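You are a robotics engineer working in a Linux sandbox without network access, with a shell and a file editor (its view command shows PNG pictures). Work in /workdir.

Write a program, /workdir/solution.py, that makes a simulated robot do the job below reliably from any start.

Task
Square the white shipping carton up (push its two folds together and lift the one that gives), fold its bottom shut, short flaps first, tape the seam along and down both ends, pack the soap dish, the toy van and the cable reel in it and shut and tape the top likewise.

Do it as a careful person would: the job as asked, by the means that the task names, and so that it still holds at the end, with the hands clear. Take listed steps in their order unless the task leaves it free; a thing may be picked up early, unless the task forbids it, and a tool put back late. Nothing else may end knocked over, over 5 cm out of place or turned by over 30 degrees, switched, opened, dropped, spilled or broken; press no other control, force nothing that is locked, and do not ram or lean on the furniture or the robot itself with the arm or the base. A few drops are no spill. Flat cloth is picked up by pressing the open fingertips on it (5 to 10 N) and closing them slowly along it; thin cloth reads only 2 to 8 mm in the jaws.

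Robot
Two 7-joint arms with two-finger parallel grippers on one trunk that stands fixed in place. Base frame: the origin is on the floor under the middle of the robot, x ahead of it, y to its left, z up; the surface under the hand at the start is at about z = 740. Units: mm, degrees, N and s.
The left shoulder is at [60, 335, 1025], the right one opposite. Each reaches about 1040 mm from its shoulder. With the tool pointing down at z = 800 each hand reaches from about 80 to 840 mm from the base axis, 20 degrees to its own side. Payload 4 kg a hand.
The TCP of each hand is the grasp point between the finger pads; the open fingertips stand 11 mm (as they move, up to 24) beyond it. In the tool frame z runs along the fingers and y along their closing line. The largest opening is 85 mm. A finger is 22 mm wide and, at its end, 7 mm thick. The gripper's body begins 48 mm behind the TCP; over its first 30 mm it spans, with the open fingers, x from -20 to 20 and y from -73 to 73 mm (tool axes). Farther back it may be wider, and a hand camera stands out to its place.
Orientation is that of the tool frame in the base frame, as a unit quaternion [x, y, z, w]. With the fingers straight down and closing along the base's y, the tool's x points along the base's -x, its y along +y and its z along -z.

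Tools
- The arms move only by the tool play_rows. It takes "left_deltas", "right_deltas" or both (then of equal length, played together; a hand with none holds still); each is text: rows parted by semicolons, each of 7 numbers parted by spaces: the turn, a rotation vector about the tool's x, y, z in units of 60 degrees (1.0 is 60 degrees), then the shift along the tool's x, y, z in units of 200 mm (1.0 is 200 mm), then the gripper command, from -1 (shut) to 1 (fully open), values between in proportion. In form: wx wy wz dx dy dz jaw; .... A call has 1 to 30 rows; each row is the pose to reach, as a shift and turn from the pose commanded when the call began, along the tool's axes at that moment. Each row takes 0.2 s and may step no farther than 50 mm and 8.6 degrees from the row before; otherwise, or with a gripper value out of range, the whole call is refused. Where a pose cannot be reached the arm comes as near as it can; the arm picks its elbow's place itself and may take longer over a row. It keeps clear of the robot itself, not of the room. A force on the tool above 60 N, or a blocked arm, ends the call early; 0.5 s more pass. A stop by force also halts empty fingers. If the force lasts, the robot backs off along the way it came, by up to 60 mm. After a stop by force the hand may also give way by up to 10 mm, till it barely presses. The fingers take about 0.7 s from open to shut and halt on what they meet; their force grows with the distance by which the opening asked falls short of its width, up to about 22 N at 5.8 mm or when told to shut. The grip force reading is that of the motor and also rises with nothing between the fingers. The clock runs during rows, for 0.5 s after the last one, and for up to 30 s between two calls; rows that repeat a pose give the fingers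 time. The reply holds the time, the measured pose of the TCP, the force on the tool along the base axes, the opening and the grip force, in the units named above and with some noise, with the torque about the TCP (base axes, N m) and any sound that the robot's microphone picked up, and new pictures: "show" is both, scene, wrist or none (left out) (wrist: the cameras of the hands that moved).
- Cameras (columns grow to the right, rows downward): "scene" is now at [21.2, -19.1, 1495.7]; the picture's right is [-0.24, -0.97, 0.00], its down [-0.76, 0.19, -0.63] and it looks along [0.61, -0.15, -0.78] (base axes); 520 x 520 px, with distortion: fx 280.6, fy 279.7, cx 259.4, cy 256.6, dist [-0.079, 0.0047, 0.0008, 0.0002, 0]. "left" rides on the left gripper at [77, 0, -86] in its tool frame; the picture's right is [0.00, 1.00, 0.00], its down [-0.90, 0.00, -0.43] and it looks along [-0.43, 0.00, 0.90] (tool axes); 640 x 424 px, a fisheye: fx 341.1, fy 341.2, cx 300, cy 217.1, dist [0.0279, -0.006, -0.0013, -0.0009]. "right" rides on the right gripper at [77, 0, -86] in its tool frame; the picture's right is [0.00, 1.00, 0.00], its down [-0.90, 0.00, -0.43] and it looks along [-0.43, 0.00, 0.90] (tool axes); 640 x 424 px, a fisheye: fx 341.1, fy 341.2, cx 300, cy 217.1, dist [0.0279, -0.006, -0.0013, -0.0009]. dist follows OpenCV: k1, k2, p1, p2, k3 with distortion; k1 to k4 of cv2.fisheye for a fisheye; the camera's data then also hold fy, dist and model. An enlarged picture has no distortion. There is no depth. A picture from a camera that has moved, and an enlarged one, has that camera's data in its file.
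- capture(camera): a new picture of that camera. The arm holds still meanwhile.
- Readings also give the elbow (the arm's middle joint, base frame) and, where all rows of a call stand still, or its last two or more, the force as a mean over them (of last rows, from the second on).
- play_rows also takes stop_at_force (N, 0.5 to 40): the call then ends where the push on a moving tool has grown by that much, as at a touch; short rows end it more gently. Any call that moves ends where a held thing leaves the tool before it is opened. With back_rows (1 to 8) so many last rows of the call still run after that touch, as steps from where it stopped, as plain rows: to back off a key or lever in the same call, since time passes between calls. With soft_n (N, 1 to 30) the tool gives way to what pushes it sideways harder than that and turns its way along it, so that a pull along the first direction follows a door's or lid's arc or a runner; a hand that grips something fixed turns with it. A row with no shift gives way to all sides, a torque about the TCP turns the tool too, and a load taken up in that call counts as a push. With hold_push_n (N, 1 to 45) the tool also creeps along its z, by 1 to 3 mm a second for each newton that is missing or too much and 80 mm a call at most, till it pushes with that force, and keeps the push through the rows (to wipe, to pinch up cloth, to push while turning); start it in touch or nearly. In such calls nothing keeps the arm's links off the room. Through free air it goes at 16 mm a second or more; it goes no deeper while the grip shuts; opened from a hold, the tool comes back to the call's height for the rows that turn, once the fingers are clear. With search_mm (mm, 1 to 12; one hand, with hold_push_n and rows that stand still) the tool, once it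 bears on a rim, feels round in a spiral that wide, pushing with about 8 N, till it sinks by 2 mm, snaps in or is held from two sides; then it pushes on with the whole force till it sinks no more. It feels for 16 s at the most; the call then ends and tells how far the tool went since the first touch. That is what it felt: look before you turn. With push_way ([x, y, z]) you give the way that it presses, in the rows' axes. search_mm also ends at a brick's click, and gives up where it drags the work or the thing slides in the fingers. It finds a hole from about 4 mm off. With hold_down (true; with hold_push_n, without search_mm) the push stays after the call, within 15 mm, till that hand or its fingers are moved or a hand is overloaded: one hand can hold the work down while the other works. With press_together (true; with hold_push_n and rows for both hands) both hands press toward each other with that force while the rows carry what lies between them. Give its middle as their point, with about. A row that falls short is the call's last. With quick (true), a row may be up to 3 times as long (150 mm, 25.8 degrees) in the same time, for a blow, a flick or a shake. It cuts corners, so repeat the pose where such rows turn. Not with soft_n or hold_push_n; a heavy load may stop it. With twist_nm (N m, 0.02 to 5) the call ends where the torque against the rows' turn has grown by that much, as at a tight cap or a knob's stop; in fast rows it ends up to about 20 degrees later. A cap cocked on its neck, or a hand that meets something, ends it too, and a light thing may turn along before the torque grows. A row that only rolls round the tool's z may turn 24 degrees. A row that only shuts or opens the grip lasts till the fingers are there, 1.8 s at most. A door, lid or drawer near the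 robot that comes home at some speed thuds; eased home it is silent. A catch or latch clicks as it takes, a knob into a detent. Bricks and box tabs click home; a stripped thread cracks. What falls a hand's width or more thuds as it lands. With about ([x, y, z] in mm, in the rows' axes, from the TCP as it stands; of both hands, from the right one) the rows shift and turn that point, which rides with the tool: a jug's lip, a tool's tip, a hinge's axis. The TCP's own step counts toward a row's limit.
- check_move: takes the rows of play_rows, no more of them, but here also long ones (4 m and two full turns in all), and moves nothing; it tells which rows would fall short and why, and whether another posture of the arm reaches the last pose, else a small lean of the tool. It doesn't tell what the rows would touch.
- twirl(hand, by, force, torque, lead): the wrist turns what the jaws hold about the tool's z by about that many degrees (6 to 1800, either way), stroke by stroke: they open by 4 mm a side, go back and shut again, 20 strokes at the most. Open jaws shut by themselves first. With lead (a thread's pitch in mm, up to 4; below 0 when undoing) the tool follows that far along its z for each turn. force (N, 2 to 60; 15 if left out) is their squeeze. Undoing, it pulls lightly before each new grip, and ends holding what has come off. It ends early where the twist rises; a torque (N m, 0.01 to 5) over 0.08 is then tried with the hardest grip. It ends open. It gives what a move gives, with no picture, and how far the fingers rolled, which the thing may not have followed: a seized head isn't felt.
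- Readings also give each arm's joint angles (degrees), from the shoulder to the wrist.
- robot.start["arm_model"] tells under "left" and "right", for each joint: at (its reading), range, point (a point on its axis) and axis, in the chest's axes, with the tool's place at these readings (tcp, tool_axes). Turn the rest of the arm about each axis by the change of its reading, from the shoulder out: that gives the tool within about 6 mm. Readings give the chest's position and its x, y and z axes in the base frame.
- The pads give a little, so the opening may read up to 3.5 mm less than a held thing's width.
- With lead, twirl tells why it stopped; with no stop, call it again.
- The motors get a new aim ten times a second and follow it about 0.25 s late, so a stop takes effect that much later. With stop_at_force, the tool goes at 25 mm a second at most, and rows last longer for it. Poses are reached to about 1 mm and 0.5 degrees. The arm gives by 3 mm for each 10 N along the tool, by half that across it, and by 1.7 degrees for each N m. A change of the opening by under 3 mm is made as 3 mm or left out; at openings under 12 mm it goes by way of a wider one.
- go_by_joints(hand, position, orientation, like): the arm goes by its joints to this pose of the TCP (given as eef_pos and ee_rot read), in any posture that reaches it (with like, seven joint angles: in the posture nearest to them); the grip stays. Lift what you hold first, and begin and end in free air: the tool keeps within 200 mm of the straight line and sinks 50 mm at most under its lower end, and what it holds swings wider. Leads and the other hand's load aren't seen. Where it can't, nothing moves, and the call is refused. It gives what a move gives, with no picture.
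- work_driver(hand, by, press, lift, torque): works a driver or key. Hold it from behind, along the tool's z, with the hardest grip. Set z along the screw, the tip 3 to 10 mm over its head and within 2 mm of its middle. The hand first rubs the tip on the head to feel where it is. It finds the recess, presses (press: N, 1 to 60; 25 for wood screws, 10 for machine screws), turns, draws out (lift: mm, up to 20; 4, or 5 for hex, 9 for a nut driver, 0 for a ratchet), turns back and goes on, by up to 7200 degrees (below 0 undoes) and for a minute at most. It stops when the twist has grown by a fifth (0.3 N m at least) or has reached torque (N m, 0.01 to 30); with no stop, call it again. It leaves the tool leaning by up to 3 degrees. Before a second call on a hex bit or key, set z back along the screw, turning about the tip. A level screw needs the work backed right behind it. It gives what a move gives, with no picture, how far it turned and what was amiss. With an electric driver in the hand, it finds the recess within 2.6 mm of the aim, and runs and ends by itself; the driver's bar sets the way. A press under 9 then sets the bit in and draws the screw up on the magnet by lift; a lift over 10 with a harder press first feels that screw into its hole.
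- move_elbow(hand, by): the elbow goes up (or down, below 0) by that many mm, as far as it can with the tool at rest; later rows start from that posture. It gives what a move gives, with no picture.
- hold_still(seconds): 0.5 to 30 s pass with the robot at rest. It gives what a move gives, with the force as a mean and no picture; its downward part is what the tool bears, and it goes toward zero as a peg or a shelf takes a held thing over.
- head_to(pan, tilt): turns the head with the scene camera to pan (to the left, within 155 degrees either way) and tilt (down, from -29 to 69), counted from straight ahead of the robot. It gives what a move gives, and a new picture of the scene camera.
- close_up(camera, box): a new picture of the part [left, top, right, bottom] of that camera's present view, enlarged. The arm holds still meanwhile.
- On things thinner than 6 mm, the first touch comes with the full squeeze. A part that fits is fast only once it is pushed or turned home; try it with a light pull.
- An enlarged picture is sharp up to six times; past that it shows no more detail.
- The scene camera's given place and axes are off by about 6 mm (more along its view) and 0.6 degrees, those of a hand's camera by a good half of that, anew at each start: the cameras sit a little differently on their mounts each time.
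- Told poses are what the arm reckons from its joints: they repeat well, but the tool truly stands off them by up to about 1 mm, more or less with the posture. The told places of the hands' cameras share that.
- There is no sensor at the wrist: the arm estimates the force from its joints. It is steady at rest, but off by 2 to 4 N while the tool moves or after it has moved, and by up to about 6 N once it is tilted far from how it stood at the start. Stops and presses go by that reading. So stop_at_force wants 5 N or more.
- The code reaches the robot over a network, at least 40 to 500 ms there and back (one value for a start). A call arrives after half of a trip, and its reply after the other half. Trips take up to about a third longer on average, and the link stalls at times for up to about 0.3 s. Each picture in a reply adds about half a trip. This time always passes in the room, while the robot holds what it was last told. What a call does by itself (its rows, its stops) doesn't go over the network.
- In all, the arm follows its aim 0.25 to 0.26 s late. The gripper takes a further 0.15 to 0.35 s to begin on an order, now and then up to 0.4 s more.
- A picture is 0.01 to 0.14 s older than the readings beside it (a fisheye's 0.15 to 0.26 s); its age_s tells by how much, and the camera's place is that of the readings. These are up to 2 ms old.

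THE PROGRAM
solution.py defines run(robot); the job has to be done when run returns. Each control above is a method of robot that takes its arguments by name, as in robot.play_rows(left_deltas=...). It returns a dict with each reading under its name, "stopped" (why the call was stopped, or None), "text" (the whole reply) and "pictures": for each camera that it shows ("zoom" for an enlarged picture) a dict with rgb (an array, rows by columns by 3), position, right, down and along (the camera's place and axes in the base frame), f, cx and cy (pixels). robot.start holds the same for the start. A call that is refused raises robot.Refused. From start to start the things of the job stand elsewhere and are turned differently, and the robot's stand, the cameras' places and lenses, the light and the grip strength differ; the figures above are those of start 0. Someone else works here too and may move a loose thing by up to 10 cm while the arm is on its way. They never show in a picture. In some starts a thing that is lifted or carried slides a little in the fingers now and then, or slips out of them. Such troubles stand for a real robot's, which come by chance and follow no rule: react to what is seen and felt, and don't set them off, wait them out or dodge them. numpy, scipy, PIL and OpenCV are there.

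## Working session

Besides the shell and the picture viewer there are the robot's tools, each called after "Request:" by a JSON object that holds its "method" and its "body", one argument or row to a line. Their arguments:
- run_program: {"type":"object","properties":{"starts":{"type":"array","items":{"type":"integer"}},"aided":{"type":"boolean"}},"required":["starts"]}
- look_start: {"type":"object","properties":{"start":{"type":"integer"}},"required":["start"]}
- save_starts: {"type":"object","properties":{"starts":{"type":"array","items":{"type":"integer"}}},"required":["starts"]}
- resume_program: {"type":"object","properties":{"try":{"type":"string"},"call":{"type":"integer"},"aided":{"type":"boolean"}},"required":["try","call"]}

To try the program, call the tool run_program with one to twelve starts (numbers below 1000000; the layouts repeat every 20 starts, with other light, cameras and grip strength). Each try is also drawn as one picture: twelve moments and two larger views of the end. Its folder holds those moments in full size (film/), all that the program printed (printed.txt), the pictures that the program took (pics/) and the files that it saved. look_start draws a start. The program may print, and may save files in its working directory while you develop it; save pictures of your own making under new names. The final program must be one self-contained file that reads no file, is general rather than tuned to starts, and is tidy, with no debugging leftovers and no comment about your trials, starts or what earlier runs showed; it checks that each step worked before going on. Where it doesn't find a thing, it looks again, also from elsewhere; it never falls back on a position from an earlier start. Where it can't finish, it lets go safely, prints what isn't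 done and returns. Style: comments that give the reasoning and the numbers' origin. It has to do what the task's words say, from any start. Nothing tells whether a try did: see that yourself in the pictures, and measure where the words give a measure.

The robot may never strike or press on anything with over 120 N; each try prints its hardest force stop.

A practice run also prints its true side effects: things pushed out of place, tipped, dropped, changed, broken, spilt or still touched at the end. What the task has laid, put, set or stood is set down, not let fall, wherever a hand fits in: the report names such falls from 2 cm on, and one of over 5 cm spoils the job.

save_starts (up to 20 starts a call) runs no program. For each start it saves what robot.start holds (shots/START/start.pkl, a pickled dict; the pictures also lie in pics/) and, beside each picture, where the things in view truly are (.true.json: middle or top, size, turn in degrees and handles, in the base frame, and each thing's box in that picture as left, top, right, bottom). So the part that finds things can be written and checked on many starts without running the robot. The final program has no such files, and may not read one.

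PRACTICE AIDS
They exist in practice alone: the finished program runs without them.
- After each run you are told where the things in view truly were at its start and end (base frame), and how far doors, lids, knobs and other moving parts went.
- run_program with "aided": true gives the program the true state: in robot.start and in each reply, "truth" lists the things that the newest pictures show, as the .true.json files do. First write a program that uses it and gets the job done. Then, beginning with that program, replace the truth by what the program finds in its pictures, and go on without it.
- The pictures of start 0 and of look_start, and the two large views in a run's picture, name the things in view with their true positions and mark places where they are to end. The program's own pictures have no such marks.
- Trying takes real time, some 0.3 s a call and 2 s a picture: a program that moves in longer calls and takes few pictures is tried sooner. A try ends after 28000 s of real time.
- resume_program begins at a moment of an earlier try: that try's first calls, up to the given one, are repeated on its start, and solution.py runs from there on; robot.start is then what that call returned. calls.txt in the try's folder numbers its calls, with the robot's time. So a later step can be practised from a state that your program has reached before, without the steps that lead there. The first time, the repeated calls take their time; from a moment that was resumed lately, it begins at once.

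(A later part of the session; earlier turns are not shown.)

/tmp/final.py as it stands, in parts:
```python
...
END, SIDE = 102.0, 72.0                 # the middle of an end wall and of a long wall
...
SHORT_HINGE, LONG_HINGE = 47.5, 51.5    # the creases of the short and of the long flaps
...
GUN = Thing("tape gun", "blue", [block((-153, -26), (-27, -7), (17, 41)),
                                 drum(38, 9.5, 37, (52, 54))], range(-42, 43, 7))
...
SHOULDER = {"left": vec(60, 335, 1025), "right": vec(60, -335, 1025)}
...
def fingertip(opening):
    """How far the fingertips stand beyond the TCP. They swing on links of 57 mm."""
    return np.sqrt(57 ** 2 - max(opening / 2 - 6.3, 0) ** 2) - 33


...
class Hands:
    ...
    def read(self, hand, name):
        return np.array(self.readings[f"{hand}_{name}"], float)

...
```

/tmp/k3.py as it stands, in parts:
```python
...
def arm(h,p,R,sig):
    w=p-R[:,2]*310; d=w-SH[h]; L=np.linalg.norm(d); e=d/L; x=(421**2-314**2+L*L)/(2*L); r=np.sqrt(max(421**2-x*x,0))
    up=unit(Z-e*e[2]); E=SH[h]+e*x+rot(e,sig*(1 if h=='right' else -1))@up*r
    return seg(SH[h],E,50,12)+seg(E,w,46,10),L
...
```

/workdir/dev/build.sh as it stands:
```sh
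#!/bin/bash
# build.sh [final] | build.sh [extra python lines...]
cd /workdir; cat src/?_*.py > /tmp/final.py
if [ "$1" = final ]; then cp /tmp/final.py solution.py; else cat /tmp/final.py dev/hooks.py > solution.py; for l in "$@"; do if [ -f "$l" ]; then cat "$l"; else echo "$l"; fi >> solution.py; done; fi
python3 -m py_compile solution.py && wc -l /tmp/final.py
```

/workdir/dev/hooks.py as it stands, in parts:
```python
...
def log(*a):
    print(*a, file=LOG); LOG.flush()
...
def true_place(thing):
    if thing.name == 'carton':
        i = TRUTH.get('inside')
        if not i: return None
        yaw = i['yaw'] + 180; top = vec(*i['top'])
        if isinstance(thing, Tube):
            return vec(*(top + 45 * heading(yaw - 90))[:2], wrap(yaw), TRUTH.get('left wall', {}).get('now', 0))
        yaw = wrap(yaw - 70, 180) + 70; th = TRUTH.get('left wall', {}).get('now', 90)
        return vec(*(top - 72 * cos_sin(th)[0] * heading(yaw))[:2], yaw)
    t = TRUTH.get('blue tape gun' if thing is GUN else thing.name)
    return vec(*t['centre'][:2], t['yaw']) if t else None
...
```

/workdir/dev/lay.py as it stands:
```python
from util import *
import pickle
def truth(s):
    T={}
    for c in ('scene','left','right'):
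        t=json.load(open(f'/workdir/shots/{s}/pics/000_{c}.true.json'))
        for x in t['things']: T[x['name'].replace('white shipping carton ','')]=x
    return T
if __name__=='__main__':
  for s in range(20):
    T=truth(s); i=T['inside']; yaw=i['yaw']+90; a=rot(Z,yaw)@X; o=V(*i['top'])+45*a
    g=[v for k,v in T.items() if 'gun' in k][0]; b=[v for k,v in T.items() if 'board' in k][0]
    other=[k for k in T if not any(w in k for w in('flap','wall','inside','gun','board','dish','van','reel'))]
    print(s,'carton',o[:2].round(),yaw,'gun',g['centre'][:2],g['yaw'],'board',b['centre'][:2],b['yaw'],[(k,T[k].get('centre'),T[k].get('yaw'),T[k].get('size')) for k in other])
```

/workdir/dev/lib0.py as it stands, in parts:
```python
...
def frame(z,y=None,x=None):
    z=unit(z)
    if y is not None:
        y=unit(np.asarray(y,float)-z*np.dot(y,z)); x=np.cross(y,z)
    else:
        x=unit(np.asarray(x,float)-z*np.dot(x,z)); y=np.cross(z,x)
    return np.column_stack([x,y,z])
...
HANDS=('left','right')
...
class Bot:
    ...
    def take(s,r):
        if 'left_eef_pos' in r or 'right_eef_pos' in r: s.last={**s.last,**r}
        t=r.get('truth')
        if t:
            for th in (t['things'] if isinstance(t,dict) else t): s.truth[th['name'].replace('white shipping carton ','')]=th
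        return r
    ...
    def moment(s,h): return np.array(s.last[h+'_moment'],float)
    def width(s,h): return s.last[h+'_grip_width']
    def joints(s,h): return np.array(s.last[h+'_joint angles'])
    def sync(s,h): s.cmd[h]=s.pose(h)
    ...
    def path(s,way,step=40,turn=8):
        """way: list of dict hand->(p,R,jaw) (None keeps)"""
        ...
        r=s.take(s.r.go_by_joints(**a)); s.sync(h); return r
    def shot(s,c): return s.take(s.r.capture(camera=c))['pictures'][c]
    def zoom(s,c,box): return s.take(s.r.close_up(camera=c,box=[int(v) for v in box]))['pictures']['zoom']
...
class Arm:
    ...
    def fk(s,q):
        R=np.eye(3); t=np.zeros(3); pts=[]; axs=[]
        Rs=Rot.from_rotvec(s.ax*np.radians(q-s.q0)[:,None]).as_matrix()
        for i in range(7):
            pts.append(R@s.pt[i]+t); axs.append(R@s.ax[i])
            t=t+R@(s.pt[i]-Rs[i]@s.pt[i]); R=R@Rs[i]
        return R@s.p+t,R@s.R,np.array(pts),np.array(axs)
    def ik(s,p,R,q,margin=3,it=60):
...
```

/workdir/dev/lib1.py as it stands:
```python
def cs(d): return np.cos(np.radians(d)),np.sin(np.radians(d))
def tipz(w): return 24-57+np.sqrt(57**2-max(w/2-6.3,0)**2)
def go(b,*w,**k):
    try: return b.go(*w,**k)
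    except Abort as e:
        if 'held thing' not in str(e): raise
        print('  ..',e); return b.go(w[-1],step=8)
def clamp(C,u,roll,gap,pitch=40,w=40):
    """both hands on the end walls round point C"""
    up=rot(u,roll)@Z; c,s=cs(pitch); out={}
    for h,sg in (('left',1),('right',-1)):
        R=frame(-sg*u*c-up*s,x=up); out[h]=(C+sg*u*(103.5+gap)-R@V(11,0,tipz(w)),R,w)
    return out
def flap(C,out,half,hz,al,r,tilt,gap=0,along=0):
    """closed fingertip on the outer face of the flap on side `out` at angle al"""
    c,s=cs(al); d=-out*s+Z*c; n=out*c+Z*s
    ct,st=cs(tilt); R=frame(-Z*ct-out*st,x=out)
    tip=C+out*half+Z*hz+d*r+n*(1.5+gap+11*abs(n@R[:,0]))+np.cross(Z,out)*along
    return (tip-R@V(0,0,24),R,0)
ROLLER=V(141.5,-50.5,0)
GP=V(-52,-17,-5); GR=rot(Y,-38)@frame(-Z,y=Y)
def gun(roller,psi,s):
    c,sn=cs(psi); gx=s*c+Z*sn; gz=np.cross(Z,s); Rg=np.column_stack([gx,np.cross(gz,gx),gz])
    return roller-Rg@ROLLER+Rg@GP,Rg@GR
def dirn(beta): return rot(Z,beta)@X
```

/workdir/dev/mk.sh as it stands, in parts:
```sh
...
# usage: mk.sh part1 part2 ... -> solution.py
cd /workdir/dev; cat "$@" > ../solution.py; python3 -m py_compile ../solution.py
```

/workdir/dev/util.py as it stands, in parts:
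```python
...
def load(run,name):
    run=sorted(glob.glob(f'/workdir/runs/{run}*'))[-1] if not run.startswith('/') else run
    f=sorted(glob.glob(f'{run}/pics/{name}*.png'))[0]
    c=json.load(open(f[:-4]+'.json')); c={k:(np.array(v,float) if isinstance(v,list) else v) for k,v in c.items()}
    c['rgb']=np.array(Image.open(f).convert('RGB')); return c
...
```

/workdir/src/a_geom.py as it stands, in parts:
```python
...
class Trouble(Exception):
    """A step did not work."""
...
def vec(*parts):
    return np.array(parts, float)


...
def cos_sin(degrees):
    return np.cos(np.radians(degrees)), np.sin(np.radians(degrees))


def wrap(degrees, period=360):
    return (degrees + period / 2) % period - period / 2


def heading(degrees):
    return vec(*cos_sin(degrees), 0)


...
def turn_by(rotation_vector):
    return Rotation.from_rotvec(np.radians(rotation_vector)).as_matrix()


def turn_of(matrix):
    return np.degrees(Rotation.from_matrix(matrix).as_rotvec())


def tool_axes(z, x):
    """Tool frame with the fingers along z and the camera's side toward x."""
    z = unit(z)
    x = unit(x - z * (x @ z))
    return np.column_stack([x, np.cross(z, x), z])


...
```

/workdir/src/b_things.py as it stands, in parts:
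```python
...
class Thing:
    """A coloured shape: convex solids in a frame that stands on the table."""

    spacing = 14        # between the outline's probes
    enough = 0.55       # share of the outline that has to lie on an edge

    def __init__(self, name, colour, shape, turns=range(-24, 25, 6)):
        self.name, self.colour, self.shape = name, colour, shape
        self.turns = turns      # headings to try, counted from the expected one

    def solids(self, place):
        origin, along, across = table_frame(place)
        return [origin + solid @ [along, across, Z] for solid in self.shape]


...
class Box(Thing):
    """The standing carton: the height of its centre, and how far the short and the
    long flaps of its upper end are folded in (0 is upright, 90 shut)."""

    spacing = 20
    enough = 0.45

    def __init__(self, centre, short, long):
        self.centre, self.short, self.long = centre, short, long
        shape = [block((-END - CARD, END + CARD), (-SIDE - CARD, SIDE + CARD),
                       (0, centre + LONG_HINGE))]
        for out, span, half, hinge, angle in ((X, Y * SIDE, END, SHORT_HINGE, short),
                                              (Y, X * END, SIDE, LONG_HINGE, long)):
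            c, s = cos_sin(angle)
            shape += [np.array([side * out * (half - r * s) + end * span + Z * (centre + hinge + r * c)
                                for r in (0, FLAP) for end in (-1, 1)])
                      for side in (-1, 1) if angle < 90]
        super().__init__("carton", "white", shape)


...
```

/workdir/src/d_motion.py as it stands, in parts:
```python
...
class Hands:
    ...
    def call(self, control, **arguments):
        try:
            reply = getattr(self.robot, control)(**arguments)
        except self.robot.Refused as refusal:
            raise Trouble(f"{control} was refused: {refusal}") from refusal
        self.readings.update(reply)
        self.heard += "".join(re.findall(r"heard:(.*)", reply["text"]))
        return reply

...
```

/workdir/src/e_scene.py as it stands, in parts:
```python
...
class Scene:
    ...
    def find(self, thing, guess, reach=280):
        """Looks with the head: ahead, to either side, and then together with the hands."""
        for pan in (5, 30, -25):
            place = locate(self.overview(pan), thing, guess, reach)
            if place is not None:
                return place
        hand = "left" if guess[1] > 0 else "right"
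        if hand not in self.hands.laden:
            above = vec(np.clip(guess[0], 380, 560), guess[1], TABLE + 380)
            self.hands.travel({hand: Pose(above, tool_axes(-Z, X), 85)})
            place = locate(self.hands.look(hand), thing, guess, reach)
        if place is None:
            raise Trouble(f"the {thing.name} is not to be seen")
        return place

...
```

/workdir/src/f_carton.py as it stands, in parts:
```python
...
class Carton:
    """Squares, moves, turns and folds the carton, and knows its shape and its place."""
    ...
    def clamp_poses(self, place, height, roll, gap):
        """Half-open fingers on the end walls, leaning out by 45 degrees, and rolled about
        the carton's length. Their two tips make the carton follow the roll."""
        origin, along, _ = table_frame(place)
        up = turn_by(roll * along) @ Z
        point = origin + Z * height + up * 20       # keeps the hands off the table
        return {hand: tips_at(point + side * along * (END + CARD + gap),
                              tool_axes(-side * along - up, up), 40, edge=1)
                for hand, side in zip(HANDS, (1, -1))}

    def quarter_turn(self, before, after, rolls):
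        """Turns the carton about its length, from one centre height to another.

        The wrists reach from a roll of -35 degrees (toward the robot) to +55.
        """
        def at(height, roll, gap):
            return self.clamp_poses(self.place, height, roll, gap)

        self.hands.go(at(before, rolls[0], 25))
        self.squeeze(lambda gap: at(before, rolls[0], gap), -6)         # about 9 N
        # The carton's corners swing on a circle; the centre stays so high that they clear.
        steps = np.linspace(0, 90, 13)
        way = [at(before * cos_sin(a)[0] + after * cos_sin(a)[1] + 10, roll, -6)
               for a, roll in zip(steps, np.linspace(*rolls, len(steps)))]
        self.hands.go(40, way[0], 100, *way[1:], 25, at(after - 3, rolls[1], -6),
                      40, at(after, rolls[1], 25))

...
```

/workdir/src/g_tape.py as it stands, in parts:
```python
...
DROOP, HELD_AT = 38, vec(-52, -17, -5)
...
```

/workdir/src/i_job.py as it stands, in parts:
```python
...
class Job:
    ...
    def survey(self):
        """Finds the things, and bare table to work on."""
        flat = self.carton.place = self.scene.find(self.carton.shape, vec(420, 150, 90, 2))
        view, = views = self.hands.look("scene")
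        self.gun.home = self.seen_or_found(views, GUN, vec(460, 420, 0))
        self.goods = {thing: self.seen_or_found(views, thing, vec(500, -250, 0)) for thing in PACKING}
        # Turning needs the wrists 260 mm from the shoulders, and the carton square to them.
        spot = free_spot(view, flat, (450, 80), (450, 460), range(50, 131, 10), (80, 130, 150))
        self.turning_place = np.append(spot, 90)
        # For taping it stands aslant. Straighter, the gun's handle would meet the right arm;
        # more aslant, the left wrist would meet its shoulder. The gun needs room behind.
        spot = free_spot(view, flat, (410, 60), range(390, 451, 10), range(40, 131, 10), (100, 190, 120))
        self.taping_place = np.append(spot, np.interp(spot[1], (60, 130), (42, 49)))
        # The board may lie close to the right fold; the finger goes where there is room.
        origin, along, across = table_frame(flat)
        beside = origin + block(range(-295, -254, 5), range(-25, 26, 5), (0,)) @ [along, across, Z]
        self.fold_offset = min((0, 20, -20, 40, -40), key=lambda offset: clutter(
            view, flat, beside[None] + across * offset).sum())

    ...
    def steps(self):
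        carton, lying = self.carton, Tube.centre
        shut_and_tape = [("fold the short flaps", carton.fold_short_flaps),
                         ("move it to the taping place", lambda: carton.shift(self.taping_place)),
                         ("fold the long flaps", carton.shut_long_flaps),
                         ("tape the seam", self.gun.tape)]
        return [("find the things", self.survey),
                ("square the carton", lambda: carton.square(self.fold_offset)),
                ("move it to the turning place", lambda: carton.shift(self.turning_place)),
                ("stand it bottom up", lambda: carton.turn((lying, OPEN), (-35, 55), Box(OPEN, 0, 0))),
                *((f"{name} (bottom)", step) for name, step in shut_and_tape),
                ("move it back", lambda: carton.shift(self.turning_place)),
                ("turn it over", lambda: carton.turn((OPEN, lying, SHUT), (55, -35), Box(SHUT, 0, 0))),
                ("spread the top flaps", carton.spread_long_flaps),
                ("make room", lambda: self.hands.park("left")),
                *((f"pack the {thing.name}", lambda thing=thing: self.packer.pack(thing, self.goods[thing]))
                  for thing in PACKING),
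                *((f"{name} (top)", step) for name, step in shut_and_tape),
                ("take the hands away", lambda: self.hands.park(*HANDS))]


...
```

```bash
cd /workdir; cat > dev/mock.py <<'E'
"""kinematic mock: python errors, joint limits, clearances. usage: mock.py start..."""
import sys,re,pickle,collections; sys.path.insert(0,'/workdir/dev')
import lib0; from lay import truth
import numpy as np, glob
src=''.join(open(f).read() for f in sorted(glob.glob('/workdir/src/?_*.py')))
exec(src.replace('raise Trouble(f"{control}','raise  Trouble(f"{control}').replace('raise Trouble(','str('))
np.set_printoptions(precision=0,suppress=True,linewidth=200)
def seg(a,b,r,n=8): return [(*(a+(b-a)*t),r) for t in np.linspace(0,1,n)]
def hand(p,R,w):
    S=[(83,0,-101,15),(-36,0,-102,19),(55,28,-153,20),(55,-28,-153,20),(0,50,-78,18),(0,-50,-78,18),(0,w/2+16,-30,15),(0,-w/2-16,-30,15)]
    return [(*(p+R@vec(*s[:3])),s[3]) for s in S]+seg(p-R[:,2]*105,p-R[:,2]*310,39)
def fingers(p,R,w): return [(*(p+R@vec(0,s*(w/2+5),z)),9) for s in(-1,1) for z in (fingertip(w)-9,-5)]
def gunpts(o,Rg):
    S=[(x,-17,0,14) for x in range(-145,0,20)]+[(38+28*cos_sin(a)[0],9.5+28*cos_sin(a)[1],0,27) for a in range(0,360,45)]+[(100,-25,0,24),(135,-45,0,18)]
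    return [(*(o+Rg@vec(*s[:3])),s[3]) for s in S]
def dist(A,B):
    A=np.array(A);B=np.array(B); return (np.linalg.norm(A[:,None,:3]-B[None,:,:3],axis=2)-A[:,None,3]-B[None,:,3]).min()
def quad(A,o,e1,e2):
    A=np.array(A); d=A[:,:3]-o; a=np.clip(d@e1/(e1@e1),0,1); b=np.clip(d@e2/(e2@e2),0,1)
    return (np.linalg.norm(d-a[:,None]*e1-b[:,None]*e2,axis=1)-A[:,3]).min()
class Mock:
    class Refused(Exception): pass
    def __init__(s,n):
        s.start=pickle.load(open(f'/workdir/shots/{n}/start.pkl','rb')); s.T={**truth((n+20)%40),**truth(n)}
        s.arm={h:lib0.Arm(s.start,h) for h in HANDS}; s.q={h:s.arm[h].q0.copy() for h in HANDS}
        s.cmd={h:(np.array(s.start[h+'_eef_pos']),Rotation.from_quat(s.start[h+'_ee_rot']).as_matrix(),85) for h in HANDS}
        s.t=0; s.calls=0; s.worst={}; s.step=''; s.job=None; s.pts={h:s.arm[h].fk(s.q[h])[2] for h in HANDS}
    def reply(s,text=''):
        s.calls+=1; r=dict(stopped=None,text=text,time=s.t,pictures=s.start['pictures'])
        for h in HANDS:
            p,R,w=s.cmd[h]; r.update({h+'_eef_pos':p,h+'_ee_rot':Rotation.from_matrix(R).as_quat(),h+'_grip_width':w or 22,h+'_force':[0,0,0],h+'_moment':[0,0,0],h+'_elbow':s.pts[h][3],h+'_joint angles':s.q[h]})
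        return r
    def note(s,k,v,lim):
        if v<lim:
            f=sys._getframe(1); 
            while f.f_code.co_name not in('go',): f=f.f_back
            key=(s.step,k); 
            if v<s.worst.get(key,(999,))[0]: s.worst[key]=(round(v),f.f_back.f_code.co_name,f.f_back.f_lineno)
    def check(s):
        H={h:hand(*s.cmd[h]) for h in HANDS}; F={h:fingers(*s.cmd[h]) for h in HANDS}
        A={h:seg(s.pts[h][1],s.pts[h][3],48,10)+seg(s.pts[h][3],s.pts[h][5],44,8) for h in HANDS}; G=[]
        if 'left' in s.job.hands.laden and s.cmd['left'][0][2]>900:
            p,R,_=s.cmd['left']; Rg=R@(turn_by(-DROOP*Y)@tool_axes(-Z,-X)).T; G=gunpts(p-Rg@HELD_AT,Rg)
        s.note('armarm',dist(H['left']+A['left']+G,H['right']+A['right']),25)
        if G: s.note('gun-fingers',dist(G,F['right']),15); s.note('gun-ownarm',dist(G,A['left']),15)
        l=s.T.get('carton leaflet'); al=H['left']+H['right']+F['left']+F['right']+G+A['left']+A['right']
        if l:
            d=heading(l['yaw']); n=np.cross(Z,d); n*=-np.sign(n[0]); c=vec(*l['centre'][:2],740)
            s.note('leaflet',min(quad(al,c-d*210+n*96*k,d*420,-n*96*k+Z*265) for k in(1,-1)),25)
        if 'left' not in s.job.hands.laden and 'tape' not in s.step:
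            g=s.T.get('blue tape gun')
            if g: s.note('gun',dist(H['left']+F['left'],gunpts(vec(*g['centre']),turn_by(Z*g['yaw']))),12)
        s.note('table',min(a[2]-a[3] for a in H['left']+H['right'])-740,20)
        c=s.job.carton
        if isinstance(c.shape,Box) and 'turn' not in s.step and 'move' not in s.step:
            o,u,n=c.frame(); body=H['left']+H['right']; m=999
            for out,span,half,hinge,ang in((u,n*SIDE,END,SHORT_HINGE,c.shape.short),(n,u*END,SIDE,LONG_HINGE,c.shape.long)):
                for k in(1,-1):
                    m=min(m,quad(body,o+k*out*half-span+Z*hinge,2*span,-Z*100)); cc,ss=cos_sin(ang)
                    if not('flaps' in s.step and (('short' in s.step)==(out is u))): m=min(m,quad(body,o+k*out*half-span+Z*hinge,2*span,70*(Z*cc-k*out*ss)))
            s.note('carton',m-2,6)
    def play_rows(s,**a):
        rows={h:[[float(v) for v in r.split()] for r in a[h+'_deltas'].split(';')] for h in HANDS if h+'_deltas' in a}
        base=dict(s.cmd); n=len(next(iter(rows.values()))); assert n<=30
        for i in range(n):
            for h in rows:
                r=np.array(rows[h][i]); p0,R0,_=base[h]; p=p0+R0@r[3:6]*200; R=R0@turn_by(r[:3]*60); pp,RR,_=s.cmd[h]
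                assert np.linalg.norm(p-pp)<=50 and np.linalg.norm(turn_of(RR.T@R))<=8.6,(np.linalg.norm(p-pp),np.linalg.norm(turn_of(RR.T@R)))
                s.cmd[h]=(p,R,(r[6]+1)*42.5); q=s.q[h].copy(); q[2]+=np.clip(0.15*((-35 if h=='left' else -35)-q[2]),-4,4)*0
                s.q[h],e=s.arm[h].ik(p,R,q,it=25); s.pts[h]=s.arm[h].fk(s.q[h])[2]
                s.note('ik-'+h,-e,-3); s.note('wrist-'+h,np.linalg.norm(p-R[:,2]*310-SHOULDER[h]),258); s.note('j7-'+h,175-abs(s.q[h][6]),8)
            s.t+=.2; s.check()
        s.t+=.7; r=s.reply('heard: rip snap')
        return r
    def hold_still(s,seconds): s.t+=seconds+.2; return s.reply()
    def capture(s,camera): s.t+=.3; return s.reply()
    def head_to(s,**a): s.t+=1; return s.reply()
def one(n):
    global locate
    m=Mock(n); job=m.job=Job(m); Carton.feel_table=lambda s,p:(0,0)
    def locate(views,thing,guess,reach):
        if thing.name!='carton':
            t=m.T.get('blue tape gun' if thing is GUN else thing.name); return vec(*t['centre'][:2],t['yaw']) if t else vec(450,400,0)
        if reach>200: i=m.T['inside']; y=wrap(i['yaw']+180); return vec(*(vec(*i['top'])+45*heading(y-90))[:2],y,2)
        return np.array(guess)
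    o=[]
    for name,step in job.steps(): m.step=name; step()
    o.append(f'{n}: t={m.t:.0f} calls={m.calls} W={job.turning_place} T={job.taping_place} off={job.fold_offset}')
    return o[0],m.worst
if __name__=='__main__':
    from multiprocessing import Pool
    ns=[int(a) for a in sys.argv[1:]] or list(range(20)); agg=collections.defaultdict(list)
    for n,(o,w) in zip(ns,Pool(8).map(one,ns)):
        print(o)
        for k,v in w.items(): agg[k].append((v[0],n,*v[1:]))
    for k,v in agg.items(): print(k,len(v),sorted(v)[0])
E
nproc; time OMP_NUM_THREADS=1 python3 dev/mock.py 2>&1 | tail -90
```

```text
2
15: t=582 calls=257 W=[450.  80.  90.] T=[410.  60.  42.] off=0
16: t=575 calls=258 W=[450.  80.  90.] T=[390.  60.  42.] off=-40
17: t=578 calls=258 W=[450. 130.  90.] T=[410. 110.  47.] off=0
18: t=592 calls=260 W=[450.  80.  90.] T=[410.  60.  42.] off=0
19: t=594 calls=261 W=[450.  80.  90.] T=[400.  60.  42.] off=0
('stand it bottom up', 'wrist-right') 15 (249, 10, 'quarter_turn', 722)
('fold the short flaps (bottom)', 'armarm') 20 (2, 0, 'fold_short_flaps', 771)
('fold the short flaps (bottom)', 'carton') 20 (2, 0, 'fold_short_flaps', 773)
('tape the seam (bottom)', 'j7-left') 18 (3, 0, 'travel', 485)
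('tape the seam (bottom)', 'carton') 20 (-5, 0, 'hold_down', 906)
('tape the seam (bottom)', 'armarm') 20 (-67, 14, 'roll', 917)
('move it back', 'j7-left') 12 (3, 8, 'travel', 485)
('turn it over', 'j7-left') 6 (3, 0, 'quarter_turn', 728)
('turn it over', 'wrist-right') 15 (249, 10, 'quarter_turn', 728)
('spread the top flaps', 'ik-right') 20 (-228, 16, 'spread_long_flaps', 821)
('pack the soap dish', 'ik-right') 20 (-1036, 7, 'travel', 485)
('pack the soap dish', 'carton') 20 (-5, 0, 'grip', 461)
('pack the toy van', 'carton') 20 (-2, 0, 'set_down', 1027)
('pack the cable reel', 'carton') 20 (5, 0, 'set_down', 1027)
('fold the short flaps (top)', 'armarm') 20 (-42, 7, 'fold_short_flaps', 771)
('tape the seam (top)', 'carton') 20 (-5, 0, 'hold_down', 906)
('tape the seam (top)', 'armarm') 20 (-35, 7, 'lay_strip', 938)
('tape the seam (top)', 'ik-left') 19 (-607, 14, 'travel', 485)
('tape the seam (top)', 'j7-left') 18 (3, 0, 'travel', 485)
('take the hands away', 'ik-left') 18 (-341, 15, 'travel', 485)
('take the hands away', 'j7-left') 17 (3, 0, 'travel', 485)
('stand it bottom up', 'ik-right') 10 (-93, 14, 'turn', 738)
('stand it bottom up', 'j7-right') 10 (3, 1, 'quarter_turn', 728)
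('fold the short flaps (bottom)', 'ik-right') 7 (-76, 14, 'travel', 485)
('fold the short flaps (bottom)', 'j7-right') 7 (3, 1, 'travel', 485)
('move it to the taping place (bottom)', 'j7-right') 7 (3, 1, 'shift', 700)
('move it to the taping place (bottom)', 'ik-right') 7 (-122, 16, 'shift', 700)
('fold the long flaps (bottom)', 'ik-right') 7 (-819, 14, 'travel', 485)
('fold the long flaps (bottom)', 'j7-right') 7 (3, 1, 'travel', 485)
('tape the seam (bottom)', 'ik-right') 7 (-802, 14, 'travel', 485)
('tape the seam (bottom)', 'j7-right') 7 (3, 1, 'travel', 485)
('move it back', 'ik-right') 7 (-121, 16, 'travel', 485)
('move it back', 'j7-right') 7 (3, 1, 'travel', 485)
('turn it over', 'ik-left') 5 (-857, 18, 'quarter_turn', 728)
('pack the soap dish', 'j7-right') 7 (3, 1, 'travel', 485)
('pack the toy van', 'j7-right') 7 (3, 1, 'travel', 485)
('pack the toy van', 'ik-right') 7 (-1095, 16, 'travel', 485)
('fold the short flaps (top)', 'j7-left') 9 (3, 1, 'travel', 485)
('fold the short flaps (top)', 'ik-left') 9 (-216, 13, 'travel', 485)
('move it to the taping place (top)', 'ik-left') 9 (-238, 13, 'travel', 485)
('move it to the taping place (top)', 'j7-left') 9 (3, 1, 'travel', 485)
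('move it to the taping place (top)', 'armarm') 8 (-24, 7, 'travel', 485)
('fold the long flaps (top)', 'ik-left') 9 (-379, 13, 'travel', 485)
('fold the long flaps (top)', 'j7-left') 9 (3, 1, 'travel', 485)
('fold the long flaps (top)', 'armarm') 8 (-34, 7, 'fold_long_flaps', 791)
('tape the seam (top)', 'gun-ownarm') 12 (-54, 4, 'travel', 485)
('square the carton', 'wrist-left') 1 (244, 2, 'open_up', 638)
('square the carton', 'ik-left') 1 (-6, 2, 'open_up', 628)
('square the carton', 'j7-left') 1 (3, 2, 'open_up', 625)
('square the carton', 'armarm') 17 (12, 3, 'open_up', 638)
('tape the seam (bottom)', 'leaflet') 1 (-4, 2, 'travel', 485)
('tape the seam (bottom)', 'ik-left') 10 (-73, 13, 'travel', 485)
('turn it over', 'leaflet') 4 (-11, 12, 'squeeze', 688)
('spread the top flaps', 'leaflet') 4 (9, 16, 'spread_long_flaps', 824)
('pack the soap dish', 'leaflet') 3 (-42, 2, 'travel', 485)
('pack the cable reel', 'j7-right') 5 (3, 2, 'travel', 485)
('pack the cable reel', 'ik-right') 5 (-983, 18, 'set_down', 1030)
('fold the short flaps (top)', 'ik-right') 3 (-1073, 18, 'fold_short_flaps', 773)
('move it to the taping place (top)', 'ik-right') 3 (-1054, 18, 'travel', 485)
('fold the long flaps (top)', 'ik-right') 3 (-786, 18, 'travel', 485)
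('tape the seam (top)', 'ik-right') 3 (-786, 18, 'travel', 485)
('tape the seam (top)', 'leaflet') 1 (-4, 2, 'travel', 485)
('take the hands away', 'ik-right') 3 (-501, 16, 'travel', 485)
('spread the top flaps', 'ik-left') 8 (-885, 13, 'travel', 485)
('stand it bottom up', 'j7-left') 8 (3, 5, 'turn', 735)
('turn it over', 'j7-right') 6 (3, 6, 'quarter_turn', 728)
('turn it over', 'ik-right') 4 (-37, 6, 'quarter_turn', 728)
('move it back', 'ik-left') 3 (-370, 13, 'travel', 485)
('turn it over', 'armarm') 2 (-53, 18, 'quarter_turn', 728)
('stand it bottom up', 'wrist-left') 1 (254, 10, 'squeeze', 688)
('turn it over', 'wrist-left') 1 (254, 10, 'quarter_turn', 728)
('turn it over', 'gun') 2 (10, 10, 'quarter_turn', 722)
('stand it bottom up', 'leaflet') 1 (5, 12, 'quarter_turn', 728)
('spread the top flaps', 'j7-left') 1 (3, 13, 'travel', 485)
('make room', 'ik-left') 1 (-331, 13, 'travel', 485)
('make room', 'j7-left') 1 (3, 13, 'travel', 485)
('fold the short flaps (top)', 'j7-right') 2 (3, 16, 'travel', 485)
('move it to the taping place (top)', 'j7-right') 2 (3, 16, 'travel', 485)
('pack the toy van', 'leaflet') 1 (8, 18, 'travel', 485)
('pack the cable reel', 'leaflet') 1 (-43, 18, 'travel', 485)
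('move it to the taping place (top)', 'leaflet') 1 (-33, 18, 'travel', 485)
('fold the long flaps (top)', 'j7-right') 1 (3, 18, 'travel', 485)
('fold the long flaps (top)', 'leaflet') 1 (19, 18, 'travel', 485)
('tape the seam (top)', 'j7-right') 1 (3, 18, 'travel', 485)
('take the hands away', 'j7-right') 1 (3, 18, 'travel', 485)
real	1m12.019s
user	2m17.901s
sys	0m3.739s
```

```bash
cd /workdir; grep -h -B1 "^\[" runs/024*/printed.txt runs/026*/printed.txt | cut -c1-200; cat > /tmp/k5.py <<'E'
exec(open('/tmp/k3.py').read().split("if __name__")[0])
def j7(h,p,R,sig):
    A,L=arm(h,p,R,sig); E=np.array(A[11][:3]); w=p-R[:,2]*310; d=(E-w)@R
    return round(-np.degrees(np.arctan2(d[1],d[0]))%360), round(np.degrees(np.arccos(-d[2]/np.linalg.norm(d)))), round(L)
for W in ((450,80),(460,80),(450,130),(460,50),(479,48)):
  for hz in (73,121):
    o=f'{W} {hz}:'
    for roll in (-35,-25,0,30,55):
        C=V(*W,740+hz)+rot(Y,roll)@Z*20; P=clamp(C,Y,roll,0,45)
        o+=f' r{roll}'+''.join(f' {h[0]}{j7(h,*P[h][:2],0)}'.replace(', ','/')+f'{j7(h,*P[h][:2],35)[0]}' for h in HANDS)
    print(o)
E
python3 /tmp/k5.py
```

```text
[-67.5  52.  -75.8 122.1  -6.   23.4 112.9] [-52.4  57.8 -80.9 120.7  27.8  16.6  74.4]
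--
: riwa=90.0 lewa=90.0 lebofl=-0.0 ribofl=0.0 ritofl=0.0 letofl=-0.0 bawa=90.0 babofl=0.0 batofl=0.0 frbofl=0.0 frtofl=0.0  white  [408.0, 45.0, 897.0] yaw -88.0 tilt 90 inside [480.0, 48.0, 942.0] yaw
[-26.6  71.6 -40.2  69.9 -20.1  92.3  56.9] [-21.4  81.7 -62.5  64.4  -4.3  86.4  39.7]
--
turned t=170 | L p[578.2 117.5 905.6] e[3.9 3.7 1.2] F[6.9 3.4 0. ] w0.0 | R p[380.5 -21.9 904.7] e[-3.2 -2.1  0.3] F[-4.2 -6.3  3.2] w0.0
[ 10.3  49.4 -10.1  59.8  -6.6  81.9 -51.4] [ 27.7  20.4 -23.3 116.2  23.9  30.1 -32.6]
: lebofl=79.6 ribofl=79.1 frbofl=0.0 babofl=0.0 lewa=88.5  white  [439.0, 106.0, 861.0] yaw -145.0 tilt 90 inside [481.0, 48.0, 906.0] yaw -145.0 tilt None
[  15.2   -1.4    0.3  112.6  -20.7   51.  -129.5] [ 11.3  41.8 -12.4  50.6 -16.2  94.6 -76.5]
--
 t=182 | L p[451.7  88.7 977.6] e[0. 0. 0.] F[-4.9  3.7  4.6] w0.0 | R p[540.  -39.2 979.4] e[0. 0. 0.] F[ 2.3 -6.1  5.3] w0.0
[  20.7   11.5   -2.1  113.8  -23.2   34.6 -130.7] [ 15.4  39.2 -11.7  66.1 -10.8  76.9 -77.4]
(450, 80) 73: r-35 l(51/56/265)72 r(310/59/258)270 r-25 l(26/50/300)24 r(332/47/294)284 r0 l(331/55/402)293 r(33/46/398)71 r30 l(292/78/522)265 r(75/70/518)102 r55 l(269/99/604)249 r(98/91/601)116
(450, 80) 121: r-35 l(38/54/267)48 r(320/51/260)273 r-25 l(13/51/306)354 r(344/43/300)291 r0 l(323/59/409)288 r(44/48/405)83 r30 l(288/82/524)262 r(80/73/521)105 r55 l(267/102/600)246 r(101/94/597)119
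(460, 80) 73: r-35 l(49/55/274)68 r(312/58/267)271 r-25 l(24/50/310)20 r(334/47/304)285 r0 l(329/55/412)292 r(35/46/407)73 r30 l(291/79/532)265 r(77/71/528)102 r55 l(268/100/613)248 r(99/93/610)117
(460, 80) 121: r-35 l(36/54/277)45 r(321/50/270)274 r-25 l(11/51/315)351 r(346/42/309)294 r0 l(322/60/419)287 r(45/49/414)84 r30 l(287/83/534)262 r(81/74/530)106 r55 l(266/103/610)246 r(102/95/607)120
(450, 130) 73: r-35 l(46/55/286)47 r(313/57/275)270 r-25 l(22/51/319)359 r(334/45/309)281 r0 l(331/58/416)294 r(36/43/409)73 r30 l(293/81/533)267 r(79/68/527)104 r55 l(271/102/613)250 r(101/90/608)118
(450, 130) 121: r-35 l(34/55/288)23 r(321/49/278)271 r-25 l(11/54/324)341 r(345/39/315)281 r0 l(324/63/423)290 r(47/45/416)88 r30 l(290/85/535)264 r(83/71/530)108 r55 l(269/105/610)248 r(104/92/605)121
(460, 50) 73: r-35 l(50/56/266)78 r(310/58/261)271 r-25 l(26/49/302)37 r(333/48/298)289 r0 l(329/53/406)291 r(34/48/403)71 r30 l(289/77/527)263 r(75/72/525)101 r55 l(267/99/610)247 r(97/94/608)116
(460, 50) 121: r-35 l(38/53/268)59 r(321/51/264)277 r-25 l(12/49/308)3 r(346/44/304)304 r0 l(321/57/413)285 r(43/51/410)81 r30 l(286/81/530)260 r(79/76/527)104 r55 l(264/102/606)245 r(100/96/604)119
(479, 48) 73: r-35 l(46/55/284)73 r(313/56/280)273 r-25 l(22/49/320)27 r(337/46/317)295 r0 l(326/54/425)290 r(37/49/422)74 r30 l(287/79/546)263 r(77/74/544)102 r55 l(265/101/628)246 r(100/96/627)117
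(479, 48) 121: r-35 l(34/52/286)54 r(324/50/282)280 r-25 l(9/49/326)356 r(349/43/322)314 r0 l(319/58/431)284 r(45/52/429)82 r30 l(284/83/548)260 r(81/78/546)105 r55 l(262/104/625)243 r(103/99/623)120
```

```bash
cd /workdir; python3 - <<'E'
def sub(f,*pairs):
    p='/workdir/src/'+f; s=open(p).read()
    for a,b in zip(pairs[::2],pairs[1::2]):
        assert s.count(a)>=1,(f,a); s=s.replace(a,b)
    open(p,'w').write(s)
sub('f_carton.py','leaning out by 45','leaning out by 50','up * 20 ','up * 28 ','tool_axes(-side * along - up, up), 40, edge=1)','tool_axes(-side * along - 0.84 * up, up), 40, edge=1)','-35 degrees (toward the robot) to +55','-38 degrees (toward the robot) to +52')
sub('i_job.py','(-35, 55)','(-38, 52)','(55, -35)','(52, -38)','(450, 80), (450, 460), range(50, 131, 10)','(455, 105), (455, 465), range(55, 136, 10)')
sub('b_things.py','enough = 0.55 ','enough = 0.45 ','    spacing = 20\n    enough = 0.45\n','    spacing = 20\n')
E
cat > dev/sub.py <<'E'
def sub(f,*pairs):
    import glob
    p=glob.glob('/workdir/src/'+f+'*')[0]; s=open(p).read()
    for a,b in zip(pairs[::2],pairs[1::2]):
        assert s.count(a)>=1,(f,a); s=s.replace(a,b)
    open(p,'w').write(s)
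E
dev/build.sh
```

```text
1100 /tmp/final.py
```

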